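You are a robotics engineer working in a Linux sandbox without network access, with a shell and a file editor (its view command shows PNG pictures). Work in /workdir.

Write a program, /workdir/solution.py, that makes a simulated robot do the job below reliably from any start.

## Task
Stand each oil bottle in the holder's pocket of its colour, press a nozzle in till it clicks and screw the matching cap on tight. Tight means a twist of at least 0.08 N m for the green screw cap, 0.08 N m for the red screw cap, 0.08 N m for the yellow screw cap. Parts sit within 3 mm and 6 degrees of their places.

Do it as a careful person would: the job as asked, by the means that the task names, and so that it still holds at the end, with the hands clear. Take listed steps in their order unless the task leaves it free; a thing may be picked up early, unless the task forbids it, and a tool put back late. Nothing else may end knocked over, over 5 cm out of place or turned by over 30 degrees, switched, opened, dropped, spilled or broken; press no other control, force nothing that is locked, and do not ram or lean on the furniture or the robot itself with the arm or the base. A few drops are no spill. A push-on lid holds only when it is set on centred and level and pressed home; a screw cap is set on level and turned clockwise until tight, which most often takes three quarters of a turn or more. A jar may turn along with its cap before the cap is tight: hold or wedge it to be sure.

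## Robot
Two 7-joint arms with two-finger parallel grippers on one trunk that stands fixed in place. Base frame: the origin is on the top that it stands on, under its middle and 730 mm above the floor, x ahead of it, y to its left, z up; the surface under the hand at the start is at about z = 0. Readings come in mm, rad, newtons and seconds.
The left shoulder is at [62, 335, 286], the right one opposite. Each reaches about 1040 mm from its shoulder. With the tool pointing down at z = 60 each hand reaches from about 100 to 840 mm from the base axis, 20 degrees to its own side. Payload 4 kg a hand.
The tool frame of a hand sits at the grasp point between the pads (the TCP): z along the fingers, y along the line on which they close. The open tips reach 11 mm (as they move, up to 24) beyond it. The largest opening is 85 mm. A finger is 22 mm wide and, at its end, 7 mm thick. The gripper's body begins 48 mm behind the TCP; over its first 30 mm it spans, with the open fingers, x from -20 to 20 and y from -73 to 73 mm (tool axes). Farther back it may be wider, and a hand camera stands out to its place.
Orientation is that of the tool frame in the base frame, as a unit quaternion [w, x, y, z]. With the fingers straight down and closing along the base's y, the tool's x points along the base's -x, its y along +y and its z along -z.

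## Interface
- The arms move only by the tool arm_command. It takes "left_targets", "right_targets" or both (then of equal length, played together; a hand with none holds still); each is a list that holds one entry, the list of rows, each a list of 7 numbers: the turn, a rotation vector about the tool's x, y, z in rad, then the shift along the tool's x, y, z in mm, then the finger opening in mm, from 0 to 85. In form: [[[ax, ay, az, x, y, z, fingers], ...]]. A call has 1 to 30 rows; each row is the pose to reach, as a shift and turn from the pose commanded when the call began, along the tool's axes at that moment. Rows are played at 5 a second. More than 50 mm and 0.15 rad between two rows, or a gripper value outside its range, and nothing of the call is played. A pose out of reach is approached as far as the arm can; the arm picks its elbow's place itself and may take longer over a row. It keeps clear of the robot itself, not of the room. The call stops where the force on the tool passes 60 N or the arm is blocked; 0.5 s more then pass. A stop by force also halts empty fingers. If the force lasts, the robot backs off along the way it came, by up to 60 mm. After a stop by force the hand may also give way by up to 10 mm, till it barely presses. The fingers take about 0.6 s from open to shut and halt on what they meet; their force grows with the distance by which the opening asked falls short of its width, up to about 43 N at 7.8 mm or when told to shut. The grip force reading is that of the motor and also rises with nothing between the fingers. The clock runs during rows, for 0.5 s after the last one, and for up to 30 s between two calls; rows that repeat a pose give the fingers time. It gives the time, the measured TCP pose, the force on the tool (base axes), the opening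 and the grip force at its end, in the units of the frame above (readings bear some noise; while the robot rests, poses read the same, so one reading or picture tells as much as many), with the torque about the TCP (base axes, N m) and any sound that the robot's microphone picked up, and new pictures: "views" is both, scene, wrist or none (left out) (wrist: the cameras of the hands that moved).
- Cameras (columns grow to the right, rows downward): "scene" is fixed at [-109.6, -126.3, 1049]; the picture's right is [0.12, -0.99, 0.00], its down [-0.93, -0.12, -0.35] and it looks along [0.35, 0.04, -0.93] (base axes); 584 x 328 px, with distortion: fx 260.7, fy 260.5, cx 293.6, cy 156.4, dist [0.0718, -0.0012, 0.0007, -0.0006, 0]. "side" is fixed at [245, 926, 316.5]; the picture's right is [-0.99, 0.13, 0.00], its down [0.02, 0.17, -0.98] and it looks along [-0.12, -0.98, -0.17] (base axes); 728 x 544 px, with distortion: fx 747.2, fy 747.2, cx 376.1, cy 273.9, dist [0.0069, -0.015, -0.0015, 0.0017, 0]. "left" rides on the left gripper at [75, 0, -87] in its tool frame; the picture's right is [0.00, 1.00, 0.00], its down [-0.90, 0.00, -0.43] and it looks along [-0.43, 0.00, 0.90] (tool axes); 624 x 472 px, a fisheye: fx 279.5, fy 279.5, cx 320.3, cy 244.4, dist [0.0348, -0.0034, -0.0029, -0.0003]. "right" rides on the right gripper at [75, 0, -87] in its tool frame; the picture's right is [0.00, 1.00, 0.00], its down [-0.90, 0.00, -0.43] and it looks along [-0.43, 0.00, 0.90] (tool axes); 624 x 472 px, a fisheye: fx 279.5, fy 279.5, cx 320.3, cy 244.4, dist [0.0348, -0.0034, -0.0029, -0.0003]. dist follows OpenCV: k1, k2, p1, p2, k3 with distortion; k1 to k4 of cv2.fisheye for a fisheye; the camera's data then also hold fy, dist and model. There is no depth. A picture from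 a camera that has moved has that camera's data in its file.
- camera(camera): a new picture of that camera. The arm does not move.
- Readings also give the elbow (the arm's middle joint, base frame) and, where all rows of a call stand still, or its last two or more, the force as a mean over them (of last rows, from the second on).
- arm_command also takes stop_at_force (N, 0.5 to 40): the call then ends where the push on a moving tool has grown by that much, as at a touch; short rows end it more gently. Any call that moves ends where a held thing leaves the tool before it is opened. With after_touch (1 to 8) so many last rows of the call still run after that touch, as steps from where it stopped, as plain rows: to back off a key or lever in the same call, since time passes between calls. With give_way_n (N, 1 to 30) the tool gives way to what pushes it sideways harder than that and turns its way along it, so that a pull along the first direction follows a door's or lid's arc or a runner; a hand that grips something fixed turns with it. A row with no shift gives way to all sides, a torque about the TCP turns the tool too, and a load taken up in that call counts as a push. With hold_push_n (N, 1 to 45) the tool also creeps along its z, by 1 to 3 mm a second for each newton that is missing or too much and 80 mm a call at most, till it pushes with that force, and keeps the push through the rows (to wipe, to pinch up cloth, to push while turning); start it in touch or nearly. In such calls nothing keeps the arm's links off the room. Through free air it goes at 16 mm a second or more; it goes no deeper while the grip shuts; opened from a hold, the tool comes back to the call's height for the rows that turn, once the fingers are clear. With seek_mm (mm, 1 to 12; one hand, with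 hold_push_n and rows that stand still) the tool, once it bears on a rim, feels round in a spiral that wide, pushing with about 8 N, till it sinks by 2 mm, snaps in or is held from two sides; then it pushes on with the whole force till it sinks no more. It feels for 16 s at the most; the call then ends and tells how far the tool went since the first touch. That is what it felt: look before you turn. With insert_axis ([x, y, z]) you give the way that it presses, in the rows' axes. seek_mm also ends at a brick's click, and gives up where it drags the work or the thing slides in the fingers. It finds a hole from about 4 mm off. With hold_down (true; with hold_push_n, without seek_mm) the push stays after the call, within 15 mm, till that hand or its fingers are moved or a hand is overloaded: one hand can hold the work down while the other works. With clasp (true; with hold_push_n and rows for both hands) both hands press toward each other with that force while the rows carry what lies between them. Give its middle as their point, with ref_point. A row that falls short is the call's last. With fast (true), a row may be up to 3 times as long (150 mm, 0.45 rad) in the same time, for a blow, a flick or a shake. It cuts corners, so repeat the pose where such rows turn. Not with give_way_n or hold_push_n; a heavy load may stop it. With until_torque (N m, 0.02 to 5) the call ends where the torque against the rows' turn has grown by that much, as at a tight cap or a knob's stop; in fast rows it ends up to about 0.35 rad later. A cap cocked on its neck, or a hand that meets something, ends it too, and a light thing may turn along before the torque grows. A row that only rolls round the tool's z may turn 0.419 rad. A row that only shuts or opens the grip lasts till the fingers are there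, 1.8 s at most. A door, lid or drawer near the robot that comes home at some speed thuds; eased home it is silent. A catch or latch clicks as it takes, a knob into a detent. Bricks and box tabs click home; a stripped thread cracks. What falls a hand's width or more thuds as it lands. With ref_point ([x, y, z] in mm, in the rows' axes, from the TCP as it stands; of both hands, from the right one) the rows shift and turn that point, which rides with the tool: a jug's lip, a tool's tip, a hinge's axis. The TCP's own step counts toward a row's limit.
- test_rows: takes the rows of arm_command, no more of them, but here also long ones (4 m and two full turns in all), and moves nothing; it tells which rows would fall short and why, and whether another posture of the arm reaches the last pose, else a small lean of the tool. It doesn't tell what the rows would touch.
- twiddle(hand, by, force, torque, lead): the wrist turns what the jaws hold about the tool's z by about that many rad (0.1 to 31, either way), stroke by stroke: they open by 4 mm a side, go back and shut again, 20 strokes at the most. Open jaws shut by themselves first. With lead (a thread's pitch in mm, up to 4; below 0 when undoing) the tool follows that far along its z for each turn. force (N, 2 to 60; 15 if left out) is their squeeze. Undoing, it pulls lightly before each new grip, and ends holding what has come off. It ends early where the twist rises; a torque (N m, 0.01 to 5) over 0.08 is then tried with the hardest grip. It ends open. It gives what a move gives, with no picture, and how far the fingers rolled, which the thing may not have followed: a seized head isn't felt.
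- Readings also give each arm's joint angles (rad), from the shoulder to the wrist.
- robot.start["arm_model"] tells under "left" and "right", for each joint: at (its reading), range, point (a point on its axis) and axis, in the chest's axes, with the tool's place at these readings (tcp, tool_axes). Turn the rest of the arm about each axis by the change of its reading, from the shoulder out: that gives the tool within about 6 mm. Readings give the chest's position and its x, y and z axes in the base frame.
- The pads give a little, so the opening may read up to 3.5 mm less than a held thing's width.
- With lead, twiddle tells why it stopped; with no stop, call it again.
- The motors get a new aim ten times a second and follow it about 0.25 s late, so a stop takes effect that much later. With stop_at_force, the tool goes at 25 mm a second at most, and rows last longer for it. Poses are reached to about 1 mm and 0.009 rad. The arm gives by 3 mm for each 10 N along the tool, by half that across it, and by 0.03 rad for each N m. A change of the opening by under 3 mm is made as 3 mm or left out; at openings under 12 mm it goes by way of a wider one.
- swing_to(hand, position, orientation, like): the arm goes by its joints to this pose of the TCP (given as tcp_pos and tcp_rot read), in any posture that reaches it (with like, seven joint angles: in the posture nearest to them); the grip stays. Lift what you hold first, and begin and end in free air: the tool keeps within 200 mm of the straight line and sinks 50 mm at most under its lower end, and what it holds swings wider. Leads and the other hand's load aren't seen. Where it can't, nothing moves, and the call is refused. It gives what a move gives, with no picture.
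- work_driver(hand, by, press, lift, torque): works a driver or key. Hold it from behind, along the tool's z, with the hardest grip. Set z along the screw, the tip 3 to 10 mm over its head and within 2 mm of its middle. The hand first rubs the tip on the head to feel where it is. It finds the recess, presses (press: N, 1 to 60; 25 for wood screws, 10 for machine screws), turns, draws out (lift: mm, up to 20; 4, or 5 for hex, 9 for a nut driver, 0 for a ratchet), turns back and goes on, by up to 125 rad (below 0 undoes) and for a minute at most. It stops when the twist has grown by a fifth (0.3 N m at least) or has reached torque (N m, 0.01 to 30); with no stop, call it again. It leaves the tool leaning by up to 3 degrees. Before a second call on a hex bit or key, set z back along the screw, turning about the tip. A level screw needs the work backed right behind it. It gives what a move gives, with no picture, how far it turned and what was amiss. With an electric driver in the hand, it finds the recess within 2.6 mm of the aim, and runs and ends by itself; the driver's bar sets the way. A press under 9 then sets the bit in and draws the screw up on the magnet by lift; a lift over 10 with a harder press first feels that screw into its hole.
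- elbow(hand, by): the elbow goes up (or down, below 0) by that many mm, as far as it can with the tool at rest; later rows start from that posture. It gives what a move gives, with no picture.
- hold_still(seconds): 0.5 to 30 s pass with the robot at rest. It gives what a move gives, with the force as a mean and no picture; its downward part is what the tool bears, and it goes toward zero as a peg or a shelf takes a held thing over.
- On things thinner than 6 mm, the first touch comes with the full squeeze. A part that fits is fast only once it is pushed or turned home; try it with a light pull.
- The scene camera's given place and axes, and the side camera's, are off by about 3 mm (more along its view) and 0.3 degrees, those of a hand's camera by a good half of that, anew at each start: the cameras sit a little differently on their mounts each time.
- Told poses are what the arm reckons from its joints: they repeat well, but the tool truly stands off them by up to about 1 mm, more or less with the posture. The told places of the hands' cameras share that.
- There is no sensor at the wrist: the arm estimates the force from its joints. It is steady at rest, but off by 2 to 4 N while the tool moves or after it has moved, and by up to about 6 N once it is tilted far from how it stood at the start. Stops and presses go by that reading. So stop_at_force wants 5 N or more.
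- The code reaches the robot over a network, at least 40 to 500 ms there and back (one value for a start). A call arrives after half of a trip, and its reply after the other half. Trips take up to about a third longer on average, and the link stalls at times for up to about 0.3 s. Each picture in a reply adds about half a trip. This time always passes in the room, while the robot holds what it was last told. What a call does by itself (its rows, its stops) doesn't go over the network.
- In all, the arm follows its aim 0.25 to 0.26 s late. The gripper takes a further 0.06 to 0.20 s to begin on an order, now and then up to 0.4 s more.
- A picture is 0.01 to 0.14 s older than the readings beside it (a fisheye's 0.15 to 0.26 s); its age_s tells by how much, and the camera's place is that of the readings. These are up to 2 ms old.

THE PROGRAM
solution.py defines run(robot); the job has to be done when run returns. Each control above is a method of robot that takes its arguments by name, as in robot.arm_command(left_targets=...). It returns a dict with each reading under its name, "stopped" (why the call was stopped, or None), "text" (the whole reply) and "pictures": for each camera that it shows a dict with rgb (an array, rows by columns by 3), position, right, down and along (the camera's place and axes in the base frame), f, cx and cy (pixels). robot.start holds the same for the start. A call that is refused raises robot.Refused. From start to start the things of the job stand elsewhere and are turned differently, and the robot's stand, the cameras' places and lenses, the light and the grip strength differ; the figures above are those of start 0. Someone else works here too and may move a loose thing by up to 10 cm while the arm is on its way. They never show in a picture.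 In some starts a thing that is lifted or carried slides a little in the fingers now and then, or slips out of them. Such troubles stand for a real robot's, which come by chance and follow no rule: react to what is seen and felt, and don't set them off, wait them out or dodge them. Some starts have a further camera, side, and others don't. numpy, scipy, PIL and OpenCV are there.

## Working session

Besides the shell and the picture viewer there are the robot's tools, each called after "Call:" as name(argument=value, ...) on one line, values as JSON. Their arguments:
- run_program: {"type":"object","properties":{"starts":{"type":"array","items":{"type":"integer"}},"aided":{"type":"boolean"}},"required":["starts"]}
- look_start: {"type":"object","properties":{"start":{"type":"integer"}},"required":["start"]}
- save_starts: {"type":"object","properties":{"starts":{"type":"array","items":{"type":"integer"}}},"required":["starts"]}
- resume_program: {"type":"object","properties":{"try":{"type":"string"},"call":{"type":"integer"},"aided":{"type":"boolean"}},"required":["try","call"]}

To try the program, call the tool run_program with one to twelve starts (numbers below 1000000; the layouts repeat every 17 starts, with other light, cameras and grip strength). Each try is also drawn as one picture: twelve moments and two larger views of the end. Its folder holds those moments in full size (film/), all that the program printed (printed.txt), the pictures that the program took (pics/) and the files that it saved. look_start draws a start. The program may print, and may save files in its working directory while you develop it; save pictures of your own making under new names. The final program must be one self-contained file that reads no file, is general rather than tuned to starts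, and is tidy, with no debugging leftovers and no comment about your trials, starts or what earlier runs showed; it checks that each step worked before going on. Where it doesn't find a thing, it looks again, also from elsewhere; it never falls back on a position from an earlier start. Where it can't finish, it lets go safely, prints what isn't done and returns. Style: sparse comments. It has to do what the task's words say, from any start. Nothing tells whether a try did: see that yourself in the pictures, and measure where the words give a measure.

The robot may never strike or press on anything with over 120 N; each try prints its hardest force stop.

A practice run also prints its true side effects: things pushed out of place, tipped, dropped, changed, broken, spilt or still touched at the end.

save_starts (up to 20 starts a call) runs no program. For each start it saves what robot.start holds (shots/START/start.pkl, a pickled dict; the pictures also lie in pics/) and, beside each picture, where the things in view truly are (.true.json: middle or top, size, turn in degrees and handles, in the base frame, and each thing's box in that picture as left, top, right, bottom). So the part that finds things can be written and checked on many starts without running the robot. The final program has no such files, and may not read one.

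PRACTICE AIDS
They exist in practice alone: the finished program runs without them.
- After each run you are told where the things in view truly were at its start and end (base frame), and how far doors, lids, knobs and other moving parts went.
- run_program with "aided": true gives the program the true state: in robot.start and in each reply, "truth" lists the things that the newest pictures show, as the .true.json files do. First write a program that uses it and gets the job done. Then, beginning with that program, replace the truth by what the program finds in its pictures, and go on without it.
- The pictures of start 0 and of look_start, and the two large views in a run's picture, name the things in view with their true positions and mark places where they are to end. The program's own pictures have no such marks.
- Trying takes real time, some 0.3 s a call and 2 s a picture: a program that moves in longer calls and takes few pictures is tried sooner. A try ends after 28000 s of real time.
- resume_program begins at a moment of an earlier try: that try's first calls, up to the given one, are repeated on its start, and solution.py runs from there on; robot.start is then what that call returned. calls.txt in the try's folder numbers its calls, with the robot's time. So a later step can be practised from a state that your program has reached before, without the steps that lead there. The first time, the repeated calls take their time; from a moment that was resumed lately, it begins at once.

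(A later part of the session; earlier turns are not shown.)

```bash
cd /workdir && cat src/e_vision.py; cat dbg_tail.py; cat vv.py
```

```text
# ---------------------------------------------------------------- seeing

def ramp(value, low, high):
    return np.clip((value - low) / (high - low), 0, 1)


def log_colour(rgb):
    """Redness, blueness and lightness."""
    log = np.log(rgb + np.float32(5))
    return np.stack([log[..., 0] - log[..., 1], log[..., 2] - log[..., 1], log.mean(-1)], -1)


# How well a colour, taken relative to the table's, goes with each material.
TONES = {
    "green": lambda a, b, l: ramp(-a, 0.1, 0.3) * ramp(-b, -0.15, 0.0),
    "red": lambda a, b, l: ramp(a + 0.35 * b, 0.22, 0.45),
    "yellow": lambda a, b, l: ramp(-b, 0.3, 0.65) * ramp(0.07 - 0.27 * b - a, -0.05, 0.05) * ramp(a, -0.25, -0.1),
    "white": lambda a, b, l: np.clip(l + 2 * np.minimum(b, 0.2) - 2 * np.maximum(abs(a + 0.05) - 0.1, 0), -0.6, 1.5),
    "wood": lambda a, b, l: ramp(a - 0.4 * b, 0.1, 0.25) * ramp(a + 0.27 * b, -0.02, 0.08) * ramp(-b, 0.0, 0.1),
    "light": lambda a, b, l: 5 + 1.5 * l,
}
TABLE_POINTS = np.stack(np.meshgrid(np.arange(0, 760, 12.0), np.arange(-450, 560, 12.0), [0.0]), -1).reshape(-1, 3)


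class View:
    """A picture, its camera, and the parts of the robot that were in the way."""

    def __init__(self, picture, tool=None, screens=()):
        self.R = np.array([picture["right"], picture["down"], picture["along"]])
        self.told = self.eye = np.array(picture["position"], float)
        self.K = np.array([[picture["f"], 0, picture["cx"]], [0, picture["fy"], picture["cy"]], [0, 0, 1]])
        self.dist, self.fisheye = np.array(picture["dist"], float), picture["model"] == "fisheye"
        self.rgb, self.tool, self.screens = picture["rgb"], tool, list(screens)
        self.trust = 1.0 if tool is not None else 0.3
        self.table = np.array([0.1, -0.25, 4.6])

    def table_colours(self, solids):
        points = TABLE_POINTS[self.sees(TABLE_POINTS, solids)]
        return log_colour(self.sample(self.project(points))), length(points - self.eye) ** -2.0

    def gauge(self, tint, solids):
        """Takes the bare table, whose tint in this camera is known, as the reference for all colours."""
        colours, weight = self.table_colours(solids)
        bare = length((colours[:, :2] - tint) / (0.04, 0.07)) < 1
        self.table = np.append(tint, np.average(colours[bare, 2], 0, weight[bare]) if bare.sum() > 10 else 4.5)

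    def project(self, points):
        x, y, z = np.moveaxis((points - self.eye) @ self.R.T, -1, 0)
        d = self.dist
        if self.fisheye:
            r = np.hypot(x, y) + 1e-9
            t = np.minimum(np.arctan2(r, z), 1.5)
            s = t * (1 + t ** 2 * (d[0] + t ** 2 * (d[1] + t ** 2 * (d[2] + t ** 2 * d[3])))) / r
            u, v = x * s, y * s
        else:
            z = np.maximum(z, np.hypot(x, y) / 1.7 + 1e-9)
            x, y = x / z, y / z
            r = x * x + y * y
            s = 1 + r * (d[0] + r * (d[1] + r * d[4]))
            u, v = x * s + 2 * d[2] * x * y + d[3] * (r + 2 * x * x), y * s + d[2] * (r + 2 * y * y) + 2 * d[3] * x * y
        return np.stack([u, v], -1) * self.K.diagonal()[:2] + self.K[:2, 2]

    def rays(self, pixels):
        undistort = cv2.fisheye.undistortPoints if self.fisheye else cv2.undistortPoints
        flat = undistort(np.array(pixels, float).reshape(-1, 1, 2), self.K, self.dist).reshape(-1, 2)
        return unit(np.c_[flat, np.ones(len(flat))] @ self.R)

    def sees(self, points, solids=()):
        """Which points are in the picture and not behind a solid."""
        flat = points.reshape(-1, 3)
        size = np.array(self.rgb.shape[1::-1])
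        seen = (np.abs(self.project(flat) - size / 2) < size / 2 - 4).all(1)
        seen &= unit(flat - self.eye) @ self.R[2] > (0.55 if self.fisheye else 0.52)
        for solid in self.screens + list(solids):
            index = np.flatnonzero(seen)
            start = (self.eye - solid.T[:3, 3]) @ solid.T[:3, :3]
            if (np.abs(start) > solid.half).any():
                way = solid.T[:3, :3].T @ (flat[index] - self.eye).T + 1e-9
                middle, span = -start[:, None] / way, np.array(solid.half)[:, None] / np.abs(way)
                seen[index] = np.maximum((middle - span).max(0), 0) > np.minimum((middle + span).min(0), 1)
        return seen.reshape(points.shape[:-1])

    def narrowed(self, solids, point, size):
        """This view with just those screens and solids that may hide a thing at a point."""
        view, way = copy.copy(self), np.linspace(self.eye, point, 24)
        view.screens = [s for s in self.screens + list(solids)
                        if s.distance(way).min() < size + s.r / 2 + length(self.eye - point) / 40]
        return view

    def shaded(self, point):
        """This view with the table round a point as the reference for lightness, if it is darker there."""
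        view, around = copy.copy(self), point * (1, 1, 0) + ring(0, 24, n=5)
        around = around[self.sees(around)]
        if len(around) > 3:
            light = np.median(log_colour(self.sample(self.project(around)))[:, 2])
            view.table = np.append(self.table[:2], min(self.table[2], light))
        return view

    def sample(self, pixels):
        flat = pixels.reshape(-1, 2)
        rgb = [map_coordinates(self.rgb[..., k], flat.T[::-1], np.float32, 1, "nearest") for k in range(3)]
        return np.stack(rgb, -1).reshape(*pixels.shape[:-1], 3)

    def tone(self, name, rgb):
        return TONES[name](*np.moveaxis(log_colour(rgb) - self.table, -1, 0))

    def scale(self, point):
        """Pixels for each mm at a point."""
        return self.K[0, 0] / length(point - self.eye)

    def outline(self, pieces):
        """Points on the silhouette of convex pieces, and the outward normals there in the picture."""
        middle = np.vstack(pieces).mean(0)
        R = frame(self.R[1], unit(np.vstack(pieces) - self.eye).mean(0))
        step = max(1.5 / self.scale(middle), np.ptp(np.vstack(pieces), axis=0).max() / 60)

        def flatten(points):
            local = (points - self.eye) @ R
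            return (1000 * local[:, :2] / np.maximum(local[:, 2:], 1)).astype(np.float32)

        rims = [piece[cv2.convexHull(flatten(piece), returnPoints=False)[:, 0]] for piece in pieces]
        points, tangents = [], []
        for rim in rims:
            edges = np.roll(rim, -1, 0) - rim
            ends = np.cumsum(length(edges))
            along = np.arange(step / 2, ends[-1], step)
            k = np.searchsorted(ends, along)
            on = rim[k] + edges[k] - unit(edges[k]) * (ends[k] - along)[:, None]
            free = np.ones(len(on), bool)
            for other in rims:
                if other is not rim:
                    corners = flatten(other)
                    sides, to = unit(np.roll(corners, -1, 0) - corners), flatten(on)[:, None] - corners
                    free &= (sides[:, 0] * to[..., 1] - sides[:, 1] * to[..., 0]).min(1) < -0.3
            points.append(on[free])
            tangents.append(unit(edges[k])[free])
        points = np.vstack(points)
        tangents = unit(self.project(points + 0.1 * np.vstack(tangents)) - self.project(points))
        return points, tangents[:, ::-1] * (1, -1)

    def edges(self, points, normals, tone, reach):
        """Offset in pixels of the material's edge along each normal, and how plain that edge is."""
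        steps = np.arange(-int(2 * reach) - 4, int(2 * reach) + 5) / 2
        rgb = self.sample(self.project(points)[:, None] + steps[:, None] * normals[:, None])
        rgb = gaussian_filter1d(rgb, 1.0, axis=1)
        if tone == "any":
            colour = log_colour(rgb) * (2.0, 2.0, 1.5)
            contrast = np.clip(length(colour[:, :-8] - colour[:, 8:]) - 0.1, 0, 1)
        else:
            match = self.tone(tone, rgb)
            contrast = np.clip(match[:, :-8] - match[:, 8:], 0, 1) * ramp(match[:, :-8], -0.3, 0.2)
        slope = length(rgb[:, 5:-3] - rgb[:, 3:-5])
        best = np.argmax(contrast * np.sqrt(slope) * (1 - 0.5 * (steps[4:-4] / reach) ** 2), 1)
        rows = np.arange(len(best))[:, None]
        near = np.clip(best[:, None] + np.arange(-2, 3), 0, slope.shape[1] - 1)
        weight = (slope[rows, near] - slope[rows, near].min(1, keepdims=True)) ** 2 + 1e-6
        return (steps[4 + near] * weight).sum(1) / weight.sum(1), contrast[rows[:, 0], best]


# Flat patches with a plain edge: outline, the way they face, and their tone, or None for a dark hole.
MARKS = {"bottle": [(ring(BOTTLE_HEIGHT, 6.5), Z, None)]
         + [(np.array([(x, side * 14, z) for x in (-14.3, 14.3) for z in (35, 79)]), side * Y, "white") for side in (1, -1)],
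         "holder": [(ring(HOLDER_HEIGHT, 24.8, 15.3, 7.5, cx=k * POCKET_PITCH), Z, None) for k in (-1, 0, 1)]}
# Below these heights an outline is blurred by shadows and reflections.
PLAIN_ABOVE = {"bottle": 65.0, "holder": 3.0}
Model = namedtuple("Model", "pieces tone marks above")
Fit = namedtuple("Fit", "T score seen")


def model_of(kind, colour):
    return Model(SHAPES[kind], colour, MARKS.get(kind, []), PLAIN_ABOVE.get(kind, -1.0))


def contour(view, model, T, solids=()):
    """The visible edges of a model as (points, normals, tone), and the share of them that is visible."""
    points, normals = view.outline([apply(T, piece) for piece in model.pieces])
    plain = (points - T[:3, 3]) @ T[:3, 2] > model.above
    lines = [(points[plain], normals[plain], model.tone)]
    for corners, facing, tone in model.marks:
        if unit(view.eye - apply(T, corners.mean(0))) @ T[:3, :3] @ facing > (0.12 if tone else 0.3):
            points, normals = view.outline([apply(T, corners)])
            lines.append((points, normals, tone) if tone else (points, -normals, "light"))
    seen = [view.sees(points, solids) for points, _, _ in lines]
    lines = [(points[s], normals[s], tone) for (points, normals, tone), s in zip(lines, seen) if s.any()]
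    return lines, np.concatenate(seen).sum() / max(sum(map(len, seen)), 1)


def robust_step(J, offset, trust, spread):
    step = np.zeros(J.shape[1])
    for softness in (3, 1.5, 1, 1):
        weight = trust / (1 + ((offset - J @ step) / (spread * softness)) ** 2)
        step = np.linalg.solve(J.T * weight @ J + 0.05 * np.eye(len(step)), J.T * weight @ offset)
    return step


def fit(views, model, T, solids=(), shifts=(X, Y), turns=(Z,), reach=8.0):
    """Moves a model along shifts and about turns until its outline lies on the edges in the views."""
    middle = (np.vstack(model.pieces).min(0) + np.vstack(model.pieces).max(0)) / 2
    size = length(np.vstack(model.pieces) - middle).max()
    views = [view.narrowed(solids, apply(T, middle), size + reach) for view in views]
    views = [view for view in views if view.sees(apply(T, np.vstack(model.pieces))).any()]
    if size < 30:
        views = [view.shaded(apply(T, middle)) for view in views]
    moves = np.array([np.r_[v, 0, 0, 0] for v in shifts] + [np.r_[0, 0, 0, v] / size for v in turns]).reshape(-1, 6)
    for reach in np.geomspace(reach, min(reach, 1.0), 6) if len(moves) else ():
        centre, rows = apply(T, middle), [np.zeros((0, len(moves) + 3))]
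        for view in views:
            pixels = max(reach * view.scale(centre), 2.0 if view.tool is not None else 3.0)
            for points, normals, tone in contour(view, model, T)[0]:
                offset, plain = view.edges(points, normals, tone, pixels)
                nudged = points + 0.1 * (moves[:, None, :3] + np.cross(moves[:, None, 3:], points - centre))
                slopes = 10 * ((view.project(nudged) - view.project(points)) * normals).sum(-1)
                rows.append(np.c_[slopes.T, offset, ramp(plain, 0.05, 0.5) * view.trust ** 2, 0 * offset + pixels / 3])
        rows = np.vstack(rows)
        twist = robust_step(rows[:, :-3], *rows[:, -3:].T) @ moves
        R = turn(twist[3:])
        T = pose(centre + twist[:3] - R @ centre, R) @ T
    score = weight = seen = 0.0
    for view in views:
        lines, share = contour(view, model, T)
        scale = view.scale(apply(T, middle))
        slack = max(0.8, 0.6 * scale, 0.012 * size * scale) * (1 if view.tool is not None else 2.5)
        if share > 0.15:
            offset, plain = np.hstack([view.edges(*line, 2 * slack) for line in lines])
            score += np.mean(ramp(plain, 0.1, 0.45) * np.exp(-0.5 * (offset / slack) ** 2)) * share * scale * view.trust
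            weight += share * scale * view.trust
            seen += share * min(1.0, 1.6 * scale if size < 80 else 1) * (view.trust if size < 200 else 1)
    return Fit(T, score / max(weight, 1e-6), seen)


def table_tint(views):
    """The commonest tint of the table in views of one camera."""
    tints = np.vstack([view.table_colours([])[0][:, :2] for view in views] + [[(0.1, -0.25)]])
    tints = tints[length((tints - (0.1, -0.25)) / (0.17, 0.22)) < 1]
    near = length((tints[::max(1, len(tints) // 150), None] - tints) / (0.03, 0.05)) < 1
    return tints[near[np.argmax(near.sum(1))]].mean(0)


def spots(z, xs, ys, cy=0.0):
    """Points at every pairing of the given x and y, to both sides."""
    return np.unique([(i * x, cy + j * y, z) for x in xs for y in ys for i in (1, -1) for j in (1, -1)], axis=0)


# For the search: cell size, number of headings, points that should show the thing and points that should not.
PROBES = {
    "holder": (6, 30, [spots(41, (0, 42, 85, 122), [26]), spots(41, (42, 122), [0])],
               [spots(41, (20, 60, 110), [52]), spots(41, (0, 12, 73, 85, 97, 148), [0])]),
    "stand": (6, 18, [spots(14, (20, 56), [12])], [spots(14, (0, 45), [34]), spots(14, [80], [10])]),
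    "carton": (14, 24, [spots(z, (0, 80, 160), (0, 120)) for z in (15, 185)],
               [spots(z, *xy) for z in (0, 200) for xy in (((0, 130), [175]), ([215], (0, 100)))]),
    "leaflet": (10, 60, [spots(z, (0, 100, 190), [0], 0.6 * z - 95) for z in (20, 130, 245)],
                [spots(z, xs, [0], 0.6 * z - 95) for z, xs in ((20, [240]), (130, [240]), (245, [240]), (300, (0, 150)))]
                + [spots(0, (0, 100, 190), [0], -125)]),
    "bottle": (4, 1, [ring(z, 8, n=2) for z in (12, 55, 95)], [ring(z, 38, n=3) for z in (55, 95)]),
    "cap": (4, 1, [ring(14, 6, n=2)], [ring(14, 30, n=3)]),
    "nozzle": (3, 1, [ring(11, 3, n=2)], [ring(11, 20, n=3)]),
}


def search(views, kind, tone, area, solids, count):
    """The likeliest places (x, y, heading) of a thing that rests on the level z of an area."""
    cell, headings, inside, outside = PROBES[kind]
    (x0, x1), (y0, y1), level = area
    margin = int(length(np.vstack(outside)[:, :2]).max() / cell) + 2
    xs, ys = (np.arange(a - margin * cell, b + margin * cell, cell) for a, b in ((x0, x1), (y0, y1)))
    layers = {}
    for z in set(np.vstack(inside + outside)[:, 2]):
        points = np.stack(np.broadcast_arrays(xs[:, None], ys, float(z + level)), -1).astype(np.float32)
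        total, weight = 0.0, 0.1
        for view in views:
            seen = view.sees(points[1::3, 1::3], solids).astype(np.float32)
            seen = cv2.resize(seen, points.shape[1::-1]) ** 2 * view.scale(points)
            rgb = cv2.remap(view.rgb, view.project(points).astype(np.float32), None, cv2.INTER_LINEAR)
            total, weight = total + seen * np.maximum(view.tone(tone, rgb), -(kind == "nozzle")), weight + seen
        layers[z] = (total / weight).astype(np.float32)
    angles = np.arange(headings) / headings * (2 * np.pi if kind == "leaflet" else np.pi)
    scores = np.zeros((headings, len(xs) - 2 * margin, len(ys) - 2 * margin), np.float32)
    for score, angle in zip(scores, angles):
        for points, sign in ((np.vstack(inside), 1), (np.vstack(outside), -1)):
            for (i, j, _), z in zip(np.round(points @ turn(angle * Z).T / cell).astype(int) + margin, points[:, 2]):
                score += sign / len(points) * layers[z][i:i + score.shape[0], j:j + score.shape[1]]
    best = scores.max(0)
    peaks = np.argwhere((best == maximum_filter(best, 7)) & (best > 0.12))
    peaks = peaks[np.argsort(-best[tuple(peaks.T)])[:count]]
    return [(xs[i + margin], ys[j + margin], angles[scores[:, i, j].argmax()]) for i, j in peaks]


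def open_end(views, T, solids):
    """Evidence that the foot of a cap is its open end: a closed end is evenly lit, an open one is not."""
    evidence = 0.0
    for z, sign in ((0.0, 1), (CAP_HEIGHT, -1)):
        disc = apply(T, np.vstack([ring(z, r, n=n) for r, n in ((2, 2), (4.5, 4), (7, 6), (9, 7))]))
        for view in views:
            facing = -sign * unit(view.eye - disc.mean(0)) @ T[:3, 2]
            if facing > 0.25 and view.sees(disc, solids).all():
                spread = np.ptp(np.percentile(log_colour(view.sample(view.project(disc)))[:, 2], (8, 92)))
                plain = min(1, facing * view.scale(disc[0]) / 0.45) ** 2 * view.trust
                dbg('end', sign, round(facing, 2), round(view.scale(disc[0]), 2), round(spread, 2)) if VERB else 0  #DBG
                evidence += sign * np.clip((spread - 0.42) / 0.25, -0.8, 1.3) * plain
    return evidence


VERB = False  #DBG
def camera_error(views):
    """How far a hand camera sits from its told place, in the tool's axes, as the open finger pads show it."""
    lines = [((11, 49.2, 7), (11, 49.2, -22), 20), ((11, 44, 7), (11, 44, -22), 12), ((-7, 42.5, 10.9), (7, 42.5, 10.9), 20),
             ((-10.7, 42.5, 5), (-10.7, 42.5, -21), 24), ((11, 44, 7.2), (11, 48, 8), 6)]
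    points = np.vstack([np.linspace(*line) * (1, side, 1) for line in lines for side in (1, -1)])
    smooth = [cv2.GaussianBlur(np.sqrt(view.rgb.astype(np.float32)), (0, 0), 0.9) for view in views]
    edges = np.sqrt(np.median([length(np.dstack([cv2.Sobel(s, -1, 1, 0), cv2.Sobel(s, -1, 0, 1)])) for s in smooth], 0))
    view, error = views[0], np.zeros(3)
    for step, n in ((0.6, 11), (0.2, 4), (0.06, 4)):
        tries = error + step * np.array(list(itertools.product(range(-n, n + 1), repeat=3)))
        pixels = view.project(apply(view.tool, points - tries[:, None]) + view.eye - view.told)
        error = tries[map_coordinates(edges, np.moveaxis(pixels, -1, 0)[::-1], order=1).sum(1).argmax()]
    return error


import pickle as _pickle, time as _time
_DBG = {"log": [], "n": 0, "t0": _time.time()}


def dbg_call(body, name, arguments, r):
    _DBG["n"] += 1
    hand = arguments.get("hand") or next((h for h in HANDS if h + "_targets" in arguments), None)
    opts = {k: v for k, v in arguments.items() if not k.endswith("_targets") and k not in ("hand", "position", "orientation", "like")}
    extra = {k: v for k, v in r.items() if not k.startswith(("left_", "right_", "chest", "stopped")) and k not in ("text", "t", "truth", "pictures") and "joints allow" not in k}
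    if hand and name != 'camera':
        more = ""
        if name == "swing_to":
            more = f" dq {np.abs(body.joints(hand) - arguments['like']).max():.2f}"
        T = body.tool(hand)
        print(f"  .[{_DBG['n']}] t{r['t']} {name} {hand} {opts or ''} p{r[hand + '_tcp_pos']} tilt{np.degrees(np.arccos(np.clip(-T[2, 2], -1, 1))):.0f} F{r[hand + '_force']} w{r[hand + '_gripper_width']}/{r[hand + '_gripper_force']}{more} {(r['stopped'] or '')[:70]} {extra or ''}")
    _DBG["log"].append({k: v for k, v in (body.reading | {"pictures": {}} | r).items() if k != "text" and k != "arm_model"} | {"call": name, "hand": hand})


def dbg(*a):
    print("  #", *a)


def dbg_save(start):
    for r in [start] + _DBG["log"]:
        for p in r.get("pictures", {}).values():
            if "rgb" in p and not isinstance(p["rgb"], bytes):
                p["rgb"] = cv2.imencode(".png", p["rgb"])[1].tobytes()
    _pickle.dump([start] + _DBG["log"], open("log.pkl", "wb"))


import sys as _sys, traceback as _tb
_NAMES = {"amla": "green", "hibiscus": "red", "sesame": "yellow"}


def dbg_begin(job):
    _DBG["out"], _DBG["start"] = _sys.stdout, dict(job.body.robot.start)
    _sys.stdout = open("out.txt", "w", buffering=1)
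    np.set_printoptions(suppress=True, precision=2)


def dbg_crash():
    _tb.print_exc(file=_sys.stdout)


def dbg_truth(body, thing, near):
    ts = [t for t in body.reading.get("truth") or [] if thing.kind in t["name"] and "stand" not in t["name"]
          and thing.colour in (t["name"].split()[0], _NAMES.get(t["name"].split()[0]))]
    return min(ts, key=lambda t: length(t["centre"] - near), default=None)


def dbg_hand(job, view, thing, held, f):
    mid = Z * height(thing.kind) / 2
    inv = inverse(view.tool)
    c0, c1 = apply(held, mid), apply(inv @ f.T, mid)
    rot = turn_vector((inv @ f.T)[:3, :3] @ held[:3, :3].T)[1] / DEG
    t = dbg_truth(job.body, thing, apply(view.tool, c0))
    tr = "" if t is None else f"TRUE {(apply(inv, t['centre']) - c0).round(1)} tilt {t['tilt']} (expected {np.arccos(np.clip((view.tool @ held)[2, 2], -1, 1)) / DEG:.0f})"
    dbg("hand", thing, "fit", (c1 - c0).round(1), round(rot, 1), round(f.score, 2), round(f.seen, 2), tr)
    _DBG["log"][-1]["held"] = (thing.kind, thing.colour, held, t)


def dbg_slide(job, hand, thing, held):
    tool, c0 = job.body.tool(hand), apply(held, Z * height(thing.kind) / 2)
    t = dbg_truth(job.body, thing, apply(tool, c0))
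    if t: dbg("hand", thing, "-", f"TRUE {(apply(inverse(tool), t['centre']) - c0).round(1)} tilt {t['tilt']} (expected {np.arccos(np.clip((tool @ held)[2, 2], -1, 1)) / DEG:.0f})")


def dbg_end(job):
    _sys.stdout.close()
    _sys.stdout = _DBG["out"]
    dbg_save(_DBG["start"])
    lines = [l.strip() for l in open("out.txt") if not l.startswith("  ")]
    print(" | ".join(lines)[-600:], f"| real {_time.time() - _DBG['t0']:.0f}")
# dev: build Views from logs
import glob,sys,time
exec(''.join(open(f).read() for f in sorted(glob.glob('/workdir/src/*.py'))))
def dbg(*a): print('  #',*a)
def dbg_call(*a): pass
import dv
np.set_printoptions(precision=2,suppress=True,linewidth=200)
CAL={}
class FakeRobot:
    class Refused(Exception): pass
    def __init__(s,start): s.start=start
def views_of(L,skip_start=True):
    b=Body(FakeRobot(L[0])); out=[]
    for r in L[1 if skip_start else 0:]:
        b.reading={**b.reading,**r}
        for name,p in r.get('pictures',{}).items():
            scr=list(MAST[:3])
            for h in HANDS:
                A=b.arms[h]; ls=A.link_solids(b.joints(h),b.width(h))
                scr+=A.column+(ls if h!=name else ls[:2]+finger_solids(b.tool(h),min(b.width(h),85)))
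            v=View(p,b.tool(name) if name in HANDS else None,scr); v.name=name; v.width=b.width(name) if name in HANDS else 0; v.truth=r.get('truth'); out.append(v)
    for n in set(v.name for v in out):
        vs=[v for v in out if v.name==n]; t=table_tint(vs[:5])
        for v in vs: v.gauge(t,[])
        if n in HANDS:
            e=camera_error([v for v in vs if v.width>84][:5]); CAL[n]=e
            for v in vs: v.eye=v.told+v.tool[:3,:3]@e
    return out
def show(v,items,sc=3,pad=25,solids=(),box=None,g=1):
    im=v.rgb[...,::-1]
    if g!=1: im=(255*(im/255.)**g).astype(np.uint8)
    C=[c for m,T in items for c in contour(v,m,T,solids)[0]]
    P=np.vstack([v.project(c[0]) for c in C]+[np.zeros((0,2))])
    if box is None:
        if not len(P): return np.zeros((10,10,3),np.uint8)
        x0,y0=np.maximum(P.min(0)-pad,0).astype(int); x1,y1=(P.max(0)+pad).astype(int)
    else: x0,y0,x1,y1=box
    im=cv2.resize(im[y0:y1,x0:x1],None,fx=sc,fy=sc,interpolation=cv2.INTER_CUBIC)
    for p in P: cv2.circle(im,tuple(np.round(((p-(x0,y0)+.5)*sc-.5)*16).astype(int)),12,(255,0,255),-1,cv2.LINE_AA,4)
    return im
def truthT(kind,c,yaw):
    return standing(c,yaw*DEG)
def tagged(run):
    L=dv.load(run); vs=views_of(L,False); ks=[k for k,r in enumerate(L) for _ in r.get('pictures',{})]
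    for v,k in zip(vs,ks): v.k=k
    return L,vs
def true_scene(s):
    sc=Scene()
    for k,c,p,y in dv.layout(s):
        if k in('leaflet','carton','holder','stand'): next(t for t in sc.fixtures if t.kind==k).T=standing(p,y*DEG)
    sc.pockets=dict(green=-85,red=0,yellow=85); return sc
```

```bash
cd /workdir && cat lg.py rg.py; ls runs | tail -30; for r in runs/018_*; do echo "== $r"; grep -v '^  ' $r/out.txt | head -20; done
```

```text
# usage: lg.py run [pattern]  - compact view of out.txt
import sys,glob,re
for d in sorted(glob.glob(f'/workdir/runs/{sys.argv[1]}*')):
    print('--',d.split('/')[-1])
    for l in open(d+'/out.txt'):
        if re.search(sys.argv[2] if len(sys.argv)>2 else r'^(?!  \.)',l): print(l.rstrip()[:int(sys.argv[3]) if len(sys.argv)>3 else 200])
# usage: rg.py run first last [width]
import sys,glob,re
d=glob.glob(f'/workdir/runs/{sys.argv[1]}*')[0]; n=0
for l in open(d+'/out.txt'):
    m=re.match(r'  \.\[(\d+)\]',l)
    if m: n=int(m[1])
    if int(sys.argv[2])<=n<=int(sys.argv[3]): print(l.rstrip()[:int(sys.argv[4]) if len(sys.argv)>4 else 160])
016_start40
016_start41
016_start42
016_start43
016_start44
016_start45
017_start46
017_start47
017_start48
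017_start49
017_start50
017_start51
017_start52
017_start53
017_start54
017_start55
017_start56
017_start57
018_start41
018_start58
018_start59
018_start60
018_start61
018_start62
018_start63
018_start64
018_start65
018_start66
018_start67
018_start68
== runs/018_start41
the green bottle won't go in; trying again
the red bottle slipped out of the right hand; trying again
the yellow bottle slipped out of the right hand; trying again
All three bottles are in place, plugged and capped.
== runs/018_start58
the white nozzle is not as it was; trying again
the white nozzle slipped out of the left hand; trying again
the white nozzle slipped out of the left hand; trying again
no way to take the white nozzle; trying again
the left hand was stopped with the white nozzle; trying again
the left hand was stopped with the white nozzle; trying again
the left hand was stopped with the white nozzle; trying again
the left hand was stopped with the white nozzle; trying again
the right hand was stopped with the white nozzle; trying again
the right hand was stopped with the white nozzle; trying again
the right hand was stopped with the white nozzle; trying again
Not done: the yellow bottle has no nozzle clicked in; the yellow bottle has no cap screwed tight
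== runs/018_start59
the red bottle slipped out of the left hand; trying again
the white nozzle is not as it was; trying again
All three bottles are in place, plugged and capped.
== runs/018_start60
no clear way for the left arm; trying again
the yellow cap won't go in; trying again
the left arm can't make that move; trying again
the left arm can't make that move; trying again
the left arm can't make that move; trying again
the left arm can't make that move; trying again
All three bottles are in place, plugged and capped.
== runs/018_start61
the white nozzle is not as it was; trying again
no clear way for the left arm; trying again
no clear way for the left arm; trying again
All three bottles are in place, plugged and capped.
== runs/018_start62
the white nozzle is not as it was; trying again
All three bottles are in place, plugged and capped.
== runs/018_start63
the holder and its labels were not found
Not done: the green bottle is not in its pocket; the green bottle has no nozzle clicked in; the green bottle has no cap screwed tight; the red bottle is not in its pocket; the red bottle has no nozzle clicked in; the red bottle has no cap screwed tight; the yellow bottle is not in its pocket; the yellow bottle has no nozzle clicked in; the yellow bottle has no cap screwed tight
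== runs/018_start64
the white nozzle is not as it was; trying again
All three bottles are in place, plugged and capped.
== runs/018_start65
no clear way for the left arm; trying again
All three bottles are in place, plugged and capped.
== runs/018_start66
All three bottles are in place, plugged and capped.
== runs/018_start67
All three bottles are in place, plugged and capped.
== runs/018_start68
the green cap won't go in; trying again
All three bottles are in place, plugged and capped.
```

```bash
cd /workdir && grep -n -B32 -A6 "won't go in" runs/018_start60/out.txt | cut -c1-230; echo ------; grep -n -B32 -A6 "won't go in" runs/018_start68/out.txt | cut -c1-230
```

```text
190-  .[192] t348.5 arm_command left  p[165.6, -51.7, 79.4] tilt20 F[0.7, -0.2, 0.2] w46.4/0.0  
191-  # close yellow cap 0.91 1.0 [-0.4 -0.1  0. ] [-0.6  0.   0. ]
192-  .[195] t351.1 arm_command left  p[165.5, -51.5, 80.1] tilt20 F[0.9, 0.8, -0.1] w46.4/0.0  
193-  .[196] t353.9 arm_command left {'stop_at_force': 8} p[151.4, -39.7, 27.8] tilt20 F[0.4, 0.3, 0.8] w46.4/0.0  
194-  .[197] t355.6 arm_command left  p[151.5, -39.7, 28.1] tilt20 F[0.6, 0.6, 1.0] w28.1/16.5  
195-  # width 28.1 28.0
196-  # hand yellow cap fit [ 0.1 -0.  -0. ] 1.1 0.86 1.0 TRUE [-0.1 -0.6 -0.2] tilt 90 (expected 90)
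197-  .[200] t358.6 arm_command left  p[166.2, -52.1, 80.3] tilt20 F[-0.5, -0.1, 0.0] w28.1/17.3  
198-  # hand yellow cap - TRUE [-0.2 -0.1  0. ] tilt 90 (expected 90)
199-  .[201] t363.7 arm_command left  p[250.6, -108.5, 188.4] tilt70 F[-0.1, -2.9, 0.3] w28.1/15.9  
200-  # hand yellow cap - TRUE [ 0.4  0.2 -0.3] tilt 0 (expected 0)
201-  # hand yellow cap fit [-2.1  0.   2.1] 4.1 0.72 1.0 TRUE [ 0.5 -0.2 -0.2] tilt 0 (expected 0)
202-  .[204] t367.6 arm_command left {'stop_at_force': 6} p[250.6, -107.9, 164.1] tilt70 F[0.2, -1.1, 1.0] w28.1/16.9 stopped in row 9 (left hand): the force on the tool changed by as much 
203-  .[205] t368.7 arm_command left {'stop_at_force': 6} p[250.7, -107.9, 164.2] tilt70 F[0.8, -1.8, 0.0] w28.1/16.9 stopped in row 3 (left hand): the force on the tool changed by as much 
204-  # lower 19.7
205-  .[206] t370.1 arm_command left  p[250.7, -107.9, 164.2] tilt70 F[1.0, -1.7, -0.1] w28.1/35.1  
206-  .[207] t387.4 arm_command left {'hold_push_n': 12, 'seek_mm': 4, 'insert_axis': [0.9410158738413138, 0.0010020531088147377, 0.33836093312945614]} p[251.9, -108.8, 164.6] tilt70 F[-0.6, 2.2, 5.6] w28.1/35.1  {'the left tool w
207-  .[208] t388.5 arm_command left {'stop_at_force': 6} p[251.7, -108.7, 164.3] tilt70 F[-0.7, -1.4, -0.3] w28.1/35.8 stopped in row 2 (left hand): the force on the tool changed by as much 
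208-  # lower 19.8
209-  .[209] t389.7 arm_command left  p[250.9, -109.1, 164.2] tilt70 F[-0.4, -2.0, 1.2] w28.1/35.3  
210-  .[210] t407.0 arm_command left {'hold_push_n': 12, 'seek_mm': 4, 'insert_axis': [0.9406180335151707, -0.0029296757745430474, 0.33945416778397247]} p[251.2, -108.6, 164.2] tilt70 F[0.5, -3.2, 7.6] w28.1/35.3  {'the left tool 
211-  .[211] t408.2 arm_command left {'stop_at_force': 6} p[250.3, -108.4, 164.0] tilt70 F[-0.1, -1.9, -0.9] w28.1/35.7 stopped in row 3 (left hand): the force on the tool changed by as much 
212-  # lower 19.5
213-  .[212] t409.4 arm_command left  p[251.2, -107.8, 164.1] tilt70 F[0.5, -2.4, 0.3] w28.1/35.4  
214-  .[213] t426.6 arm_command left {'hold_push_n': 12, 'seek_mm': 4, 'insert_axis': [0.9423656641230385, 0.0045883354627505035, 0.33455328762340064]} p[250.9, -107.8, 164.0] tilt70 F[0.7, -1.7, 8.2] w28.1/35.5  {'the left tool w
215-  .[214] t427.9 arm_command left  p[250.5, -107.7, 185.2] tilt70 F[-0.5, -0.6, 0.3] w28.1/35.5  
216-  .[215] t434.6 arm_command left  p[158.4, -48.6, 64.2] tilt20 F[1.3, -0.9, -1.3] w28.1/35.4  
217-  .[216] t435.6 arm_command left  p[148.4, -40.2, 40.1] tilt20 F[-0.8, 0.9, -0.4] w28.1/35.3  
218-  .[217] t437.5 arm_command left {'stop_at_force': 6} p[148.3, -40.5, 28.4] tilt20 F[0.1, 0.0, -0.1] w28.1/36.3 stopped in row 5 (left hand): the force on the tool changed by as much 
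219-  # lower 0.1
220-  .[218] t438.9 arm_command left  p[148.3, -40.5, 28.4] tilt20 F[0.3, 0.1, -0.3] w40.3/0.0  
221-  .[219] t440.4 arm_command left  p[163.6, -53.2, 80.4] tilt20 F[1.6, 0.9, -0.2] w40.3/0.1  
222:the yellow cap won't go in; trying again
223-  # ===== red cap right to red bottle tilts 33 60
224-  .[222] t445.3 arm_command left  p[163.6, -52.3, 205.3] tilt20 F[0.6, 1.0, -1.6] w40.3/0.0  
225-  .[223] t448.0 swing_to left  p[410.8, 226.6, 300.4] tilt10 F[0.8, -1.2, -2.0] w40.3/0.0 dq 0.01  
226-  .[224] t450.6 swing_to left  p[294.6, 530.2, 406.1] tilt0 F[2.2, -2.0, 0.2] w40.3/0.0 dq 0.12  
227-  .[225] t453.3 swing_to right  p[229.8, -253.8, 216.1] tilt33 F[-0.5, 0.6, 1.5] w85.3/0.0 dq 0.03  
228-  .[228] t458.2 arm_command right  p[229.3, -254.3, 78.1] tilt33 F[-1.9, 0.1, 2.0] w46.1/0.0  
------
226-  .[234] t484.9 swing_to left  p[94.1, -86.8, 216.1] tilt33 F[-0.6, -0.1, 1.5] w30.3/0.0 dq 0.06  
227-  .[237] t489.4 arm_command left  p[93.3, -86.7, 78.0] tilt33 F[0.4, 2.7, 2.2] w46.2/0.0  
228-  # close green cap 0.87 1.0 [0.  0.2 0. ] [-0.   0.3  0. ]
229-  .[240] t492.2 arm_command left  p[94.0, -88.2, 78.4] tilt33 F[-0.5, 1.2, 2.6] w46.2/0.0  
230-  .[241] t495.1 arm_command left {'stop_at_force': 8} p[63.6, -84.2, 32.2] tilt33 F[0.2, 0.9, 1.1] w46.2/0.1  
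231-  .[242] t496.7 arm_command left  p[63.6, -84.1, 32.7] tilt33 F[0.0, 1.5, 4.0] w27.2/18.2  
232-  # width 27.2 28.0
233-  # hand green cap fit [-0.4 -0.  -0.4] -1.9 0.87 0.68 TRUE [-0.7  0.2  0.2] tilt 90 (expected 90)
234-  .[245] t500.0 arm_command left  p[94.0, -87.2, 78.6] tilt33 F[-1.6, 1.2, 0.3] w27.2/18.1  
235-  # hand green cap - TRUE [-0.9 -0.5 -0.3] tilt 90 (expected 90)
236-  .[246] t504.6 arm_command left  p[204.2, 99.8, 191.0] tilt60 F[0.0, -1.3, 2.0] w27.2/17.6  
237-  # hand green cap - TRUE [-0.5 -0.5  0.7] tilt 1 (expected 0)
238-  # hand green cap fit [-0.2 -0.  -0.4] -0.2 0.87 0.67 TRUE [-1.1  0.3  0. ] tilt 1 (expected 0)
239-  .[249] t508.8 arm_command left {'stop_at_force': 6} p[204.3, 100.1, 166.0] tilt60 F[1.2, 0.5, 2.6] w27.2/18.0 stopped in row 9 (left hand): the force on the tool changed by as much 
240-  .[250] t510.0 arm_command left {'stop_at_force': 6} p[204.3, 100.0, 166.0] tilt60 F[1.1, -0.1, 1.2] w27.2/17.9 stopped in row 2 (left hand): the force on the tool changed by as much 
241-  # lower 18.6
242-  .[251] t511.5 arm_command left  p[204.3, 99.9, 166.0] tilt60 F[1.0, 0.4, 1.0] w27.2/35.4  
243-  .[252] t528.9 arm_command left {'hold_push_n': 12, 'seek_mm': 4, 'insert_axis': [0.8668232398256581, 0.0007971844802766581, 0.49861491693997034]} p[204.4, 100.5, 166.0] tilt60 F[1.5, 2.3, 9.5] w27.2/35.6  {'the left tool wen
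244-  .[253] t530.1 arm_command left {'stop_at_force': 6} p[204.1, 99.9, 166.0] tilt60 F[1.7, -0.1, 1.4] w27.2/35.3 stopped in row 2 (left hand): the force on the tool changed by as much 
245-  # lower 18.6
246-  .[254] t531.5 arm_command left  p[204.3, 99.0, 166.2] tilt60 F[0.6, 1.0, 2.2] w27.2/35.2  
247-  .[255] t548.8 arm_command left {'hold_push_n': 12, 'seek_mm': 4, 'insert_axis': [0.867759599979611, 0.002446656785424828, 0.49697815899071407]} p[204.5, 99.4, 166.0] tilt60 F[0.5, 1.1, 8.9] w27.2/35.4  {'the left tool went s
248-  .[256] t550.0 arm_command left {'stop_at_force': 6} p[204.5, 99.2, 166.0] tilt60 F[0.7, 0.1, 3.2] w27.2/35.3 stopped in row 2 (left hand): the force on the tool changed by as much 
249-  # lower 18.6
250-  .[257] t551.3 arm_command left  p[204.2, 98.2, 166.4] tilt60 F[1.2, 1.8, 2.4] w27.2/35.5  
251-  .[258] t568.6 arm_command left {'hold_push_n': 12, 'seek_mm': 4, 'insert_axis': [0.8674611101612982, 7.598503094891074e-05, 0.49750499151667127]} p[204.4, 98.1, 166.2] tilt60 F[0.1, -0.9, 11.5] w27.2/35.2  {'the left tool we
252-  .[259] t570.0 arm_command left  p[204.4, 98.9, 188.8] tilt60 F[0.6, 0.3, -0.5] w27.2/35.5  
253-  .[260] t576.1 arm_command left  p[65.6, -86.5, 46.0] tilt33 F[-0.7, 0.7, 0.6] w27.2/35.2  
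254-  .[261] t578.1 arm_command left {'stop_at_force': 6} p[65.8, -86.6, 32.8] tilt33 F[-0.2, 0.1, 2.1] w27.2/35.4 stopped in row 5 (left hand): the force on the tool changed by as much 
255-  # lower 0.5
256-  .[262] t579.6 arm_command left  p[65.8, -86.6, 32.7] tilt33 F[-0.3, 0.1, 1.9] w40.1/0.1  
257-  .[263] t581.2 arm_command left  p[96.1, -89.8, 79.4] tilt33 F[0.2, 0.5, 1.1] w40.1/0.0  
258:the green cap won't go in; trying again
259-  # ===== yellow cap left to yellow bottle tilts 40 50
260-  .[266] t585.6 arm_command left  p[96.0, -89.6, 211.5] tilt33 F[-0.5, 0.7, 2.1] w40.1/0.0  
261-  .[267] t588.7 swing_to left  p[137.8, -89.4, 221.0] tilt21 F[-0.1, 2.4, 1.2] w40.1/0.0 dq 0.00  
262-  .[268] t591.8 swing_to left  p[105.9, -131.9, 208.2] tilt40 F[-0.7, 0.3, -0.8] w40.1/0.0 dq 0.04  
263-  .[271] t596.1 arm_command left  p[105.9, -131.0, 68.9] tilt40 F[0.8, 1.3, 0.8] w45.9/0.0  
264-  # close yellow cap 0.9 1.0 [ 0.1 -0.1  0. ] [ 0.3 -0.1  0. ]
```

```bash
cd /workdir && head -60 runs/018_start63/out.txt | cut -c1-200
```

```text
  .[1] t1.8 arm_command right  p[451.9, -84.5, 331.2] tilt0 F[1.0, -0.7, -0.7] w85.2/0.0  
  .[2] t4.3 swing_to left  p[365.1, 348.6, 406.6] tilt6 F[0.7, -2.1, -0.2] w85.2/0.0 dq 0.01  
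  .[3] t6.8 swing_to left  p[340.9, 409.2, 429.8] tilt8 F[1.5, -4.2, 0.4] w85.2/0.0 dq 0.02  
  .[4] t9.3 swing_to left  p[321.3, 464.9, 426.3] tilt6 F[1.7, -2.5, 1.0] w85.2/0.1 dq 0.01  
  .[5] t11.8 swing_to left  p[295.4, 530.3, 405.2] tilt0 F[-0.2, -0.5, -0.3] w85.2/0.1 dq 0.20  
  .[6] t13.9 swing_to right  p[445.9, -359.0, 371.6] tilt3 F[0.6, -0.1, 1.0] w85.2/0.1 dq 0.02  
  .[7] t15.9 swing_to right  p[294.7, -530.0, 406.2] tilt0 F[0.5, -0.8, 0.5] w85.2/0.1 dq 0.11  
  # found white leaflet [507.4 227.9 132.5] [0. 0. 1.] 0.94 1.2
  # found wood carton [ 302.9 -445.2  100. ] [0. 0. 1.] 0.69 1.2
  # found white holder [214.7 200.2  20.5] [0. 0. 1.] 0.46 0.7
  # found yellow bottle [278.6 311.4  59. ] [0. 0. 1.] 0.91 1.1
  .[14] t25.7 swing_to left  p[395.3, 271.8, 297.3] tilt1 F[-0.8, -1.5, -0.4] w85.2/0.0 dq 0.12  
  .[15] t28.5 swing_to left  p[229.6, 40.4, 194.9] tilt0 F[2.3, -1.5, -0.5] w85.2/0.1 dq 0.02  
  # found wood stand [ 256.7 -136.     7. ] [0. 0. 1.] 0.68 1.1
  # found green bottle [160.4  96.6  59. ] [0. 0. 1.] 0.72 1.1
  # found green cap [ 167.4 -154.8   14.1] [0.94 0.34 0.  ] 0.87 0.8
  # found white nozzle [329.8  49.9   9. ] [ 0.99 -0.13  0.  ] 0.97 1.1
  # found white nozzle [416.6 -51.8   9. ] [-0.59  0.8   0.  ] 0.93 1.1
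  # found white nozzle [273.1  85.2   9. ] [-0.04  1.    0.  ] 0.92 1.1
  .[18] t37.7 swing_to left  p[277.7, 197.0, 239.8] tilt0 F[0.5, -3.3, 1.4] w85.2/0.0 dq 0.18  
  .[19] t41.5 swing_to left  p[229.5, 320.1, 259.7] tilt0 F[0.8, -3.2, -0.8] w85.2/0.0 dq 0.00  
  # found yellow cap [  46.3 -125.6   14.1] [-0.26 -0.96  0.  ] 0.76 0.7
  .[22] t47.1 swing_to left  p[420.5, 191.6, 306.9] tilt0 F[-0.7, -3.4, -0.1] w85.2/0.0 dq 0.03  
  .[23] t49.5 swing_to left  p[509.9, -30.5, 259.8] tilt0 F[0.2, -3.7, 0.3] w85.2/0.0 dq 0.02  
  # found red cap [281.5 -20.1  14.1] [-0.8  0.6  0. ] 0.83 2.8
  .[26] t57.4 swing_to left  p[560.5, 97.4, 332.4] tilt0 F[1.0, -4.2, 0.2] w85.2/0.0 dq 0.00  
  .[27] t59.6 swing_to left  p[557.7, 351.5, 332.1] tilt0 F[0.6, -1.9, 0.0] w85.2/0.1 dq 0.04  
  .[28] t61.1 swing_to left  p[509.9, 460.1, 260.4] tilt0 F[0.4, -1.9, -1.4] w85.2/0.1 dq 0.03  
  .[31] t67.6 swing_to left  p[519.1, 271.9, 330.7] tilt0 F[0.3, -2.5, -0.3] w85.2/0.1 dq 0.01  
  .[32] t69.9 swing_to left  p[396.8, 25.9, 294.3] tilt0 F[-1.0, -1.5, 0.6] w85.2/0.1 dq 0.01  
  .[33] t72.2 swing_to left  p[159.6, -100.5, 259.4] tilt0 F[-0.1, -3.4, -0.4] w85.2/0.0 dq 0.01  
  .[36] t81.7 swing_to left  p[294.9, 71.9, 269.5] tilt0 F[-0.2, -2.7, 0.4] w85.2/0.1 dq 0.02  
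  .[37] t86.2 swing_to left  p[300.4, 249.7, 260.0] tilt0 F[0.3, -2.8, -0.2] w85.2/0.2 dq 0.00  
  .[40] t99.5 swing_to left  p[510.0, 180.2, 259.6] tilt0 F[0.1, -2.8, -0.8] w85.2/0.0 dq 0.00  
  .[43] t109.5 swing_to left  p[451.0, 405.8, 342.8] tilt0 F[1.4, -1.5, 1.2] w85.2/0.1 dq 0.02  
  .[44] t113.8 swing_to left  p[295.5, 529.4, 406.1] tilt0 F[0.6, -1.4, -1.2] w85.2/0.1 dq 0.15  
  .[45] t120.3 swing_to right  p[416.2, -250.6, 335.9] tilt1 F[0.1, -0.4, 0.0] w85.2/0.1 dq 0.04  
  .[46] t126.8 swing_to right  p[228.9, 40.7, 259.8] tilt0 F[0.3, -0.6, -0.2] w85.2/0.0 dq 0.02  
  .[49] t137.0 swing_to right  p[389.1, -138.2, 311.8] tilt0 F[-0.9, -0.6, 0.1] w85.2/0.2 dq 0.00  
  .[50] t141.7 swing_to right  p[406.4, -360.7, 360.2] tilt0 F[0.7, -0.7, -0.1] w85.2/0.1 dq 0.05  
  .[51] t146.3 swing_to right  p[294.9, -530.6, 406.0] tilt0 F[0.2, -1.6, -0.7] w85.2/0.2 dq 0.31  
  .[52] t157.7 swing_to left  p[369.9, 320.6, 260.2] tilt0 F[0.8, -2.0, -0.3] w85.2/0.0 dq 0.13  
  .[55] t174.8 swing_to left  p[294.9, 529.9, 405.4] tilt0 F[0.3, -2.0, 0.1] w85.2/0.0 dq 0.20  
  .[56] t177.7 swing_to right  p[550.0, -148.6, 385.7] tilt2 F[0.0, -2.1, 0.0] w85.2/0.1 dq 0.00  
  .[57] t179.2 swing_to right  p[510.0, 40.5, 259.3] tilt0 F[0.8, -0.7, 0.4] w85.2/0.1 dq 0.04  
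  # labels [[0.0, 0.0, 0.0], [0.0, 0.0, 0.0], [0.0, 0.0, 0.0]]
  .[60] t190.7 swing_to right  p[90.1, 109.4, 195.0] tilt0 F[1.0, -0.6, 0.3] w85.2/0.1 dq 0.02  
  # labels [[0.0, 0.4, 0.0], [0.7, 0.0, 0.0], [0.0, 0.0, 0.0]]
  .[63] t197.0 swing_to right  p[369.7, 180.5, 195.0] tilt0 F[0.9, -1.0, 0.0] w85.2/0.0 dq 0.01  
  # labels [[0.0, 0.4, 0.0], [0.7, 0.0, 0.0], [0.0, 0.0, 0.0]]
  .[66] t205.5 swing_to right  p[89.9, 39.7, 195.1] tilt0 F[1.6, -0.7, 0.9] w85.2/0.0 dq 0.01  
  # labels [[0.0, 0.5, 0.0], [1.5, 0.0, 0.0], [0.0, 0.0, 0.0]]
  .[69] t212.8 swing_to right  p[440.5, 40.1, 195.0] tilt0 F[-0.2, -0.8, -0.2] w85.2/0.1 dq 0.03  
the holder and its labels were not found
  .[72] t218.6 swing_to right  p[493.0, -315.5, 319.0] tilt0 F[1.0, 0.4, 0.0] w85.2/0.1 dq 0.01  
  .[73] t222.3 swing_to right  p[294.2, -530.4, 406.2] tilt0 F[0.7, 0.1, 0.2] w85.2/0.1 dq 0.20  
Not done: the green bottle is not in its pocket; the green bottle has no nozzle clicked in; the green bottle has no cap screwed tight; the red bottle is not in its pocket; the red bottle has no nozzle
```

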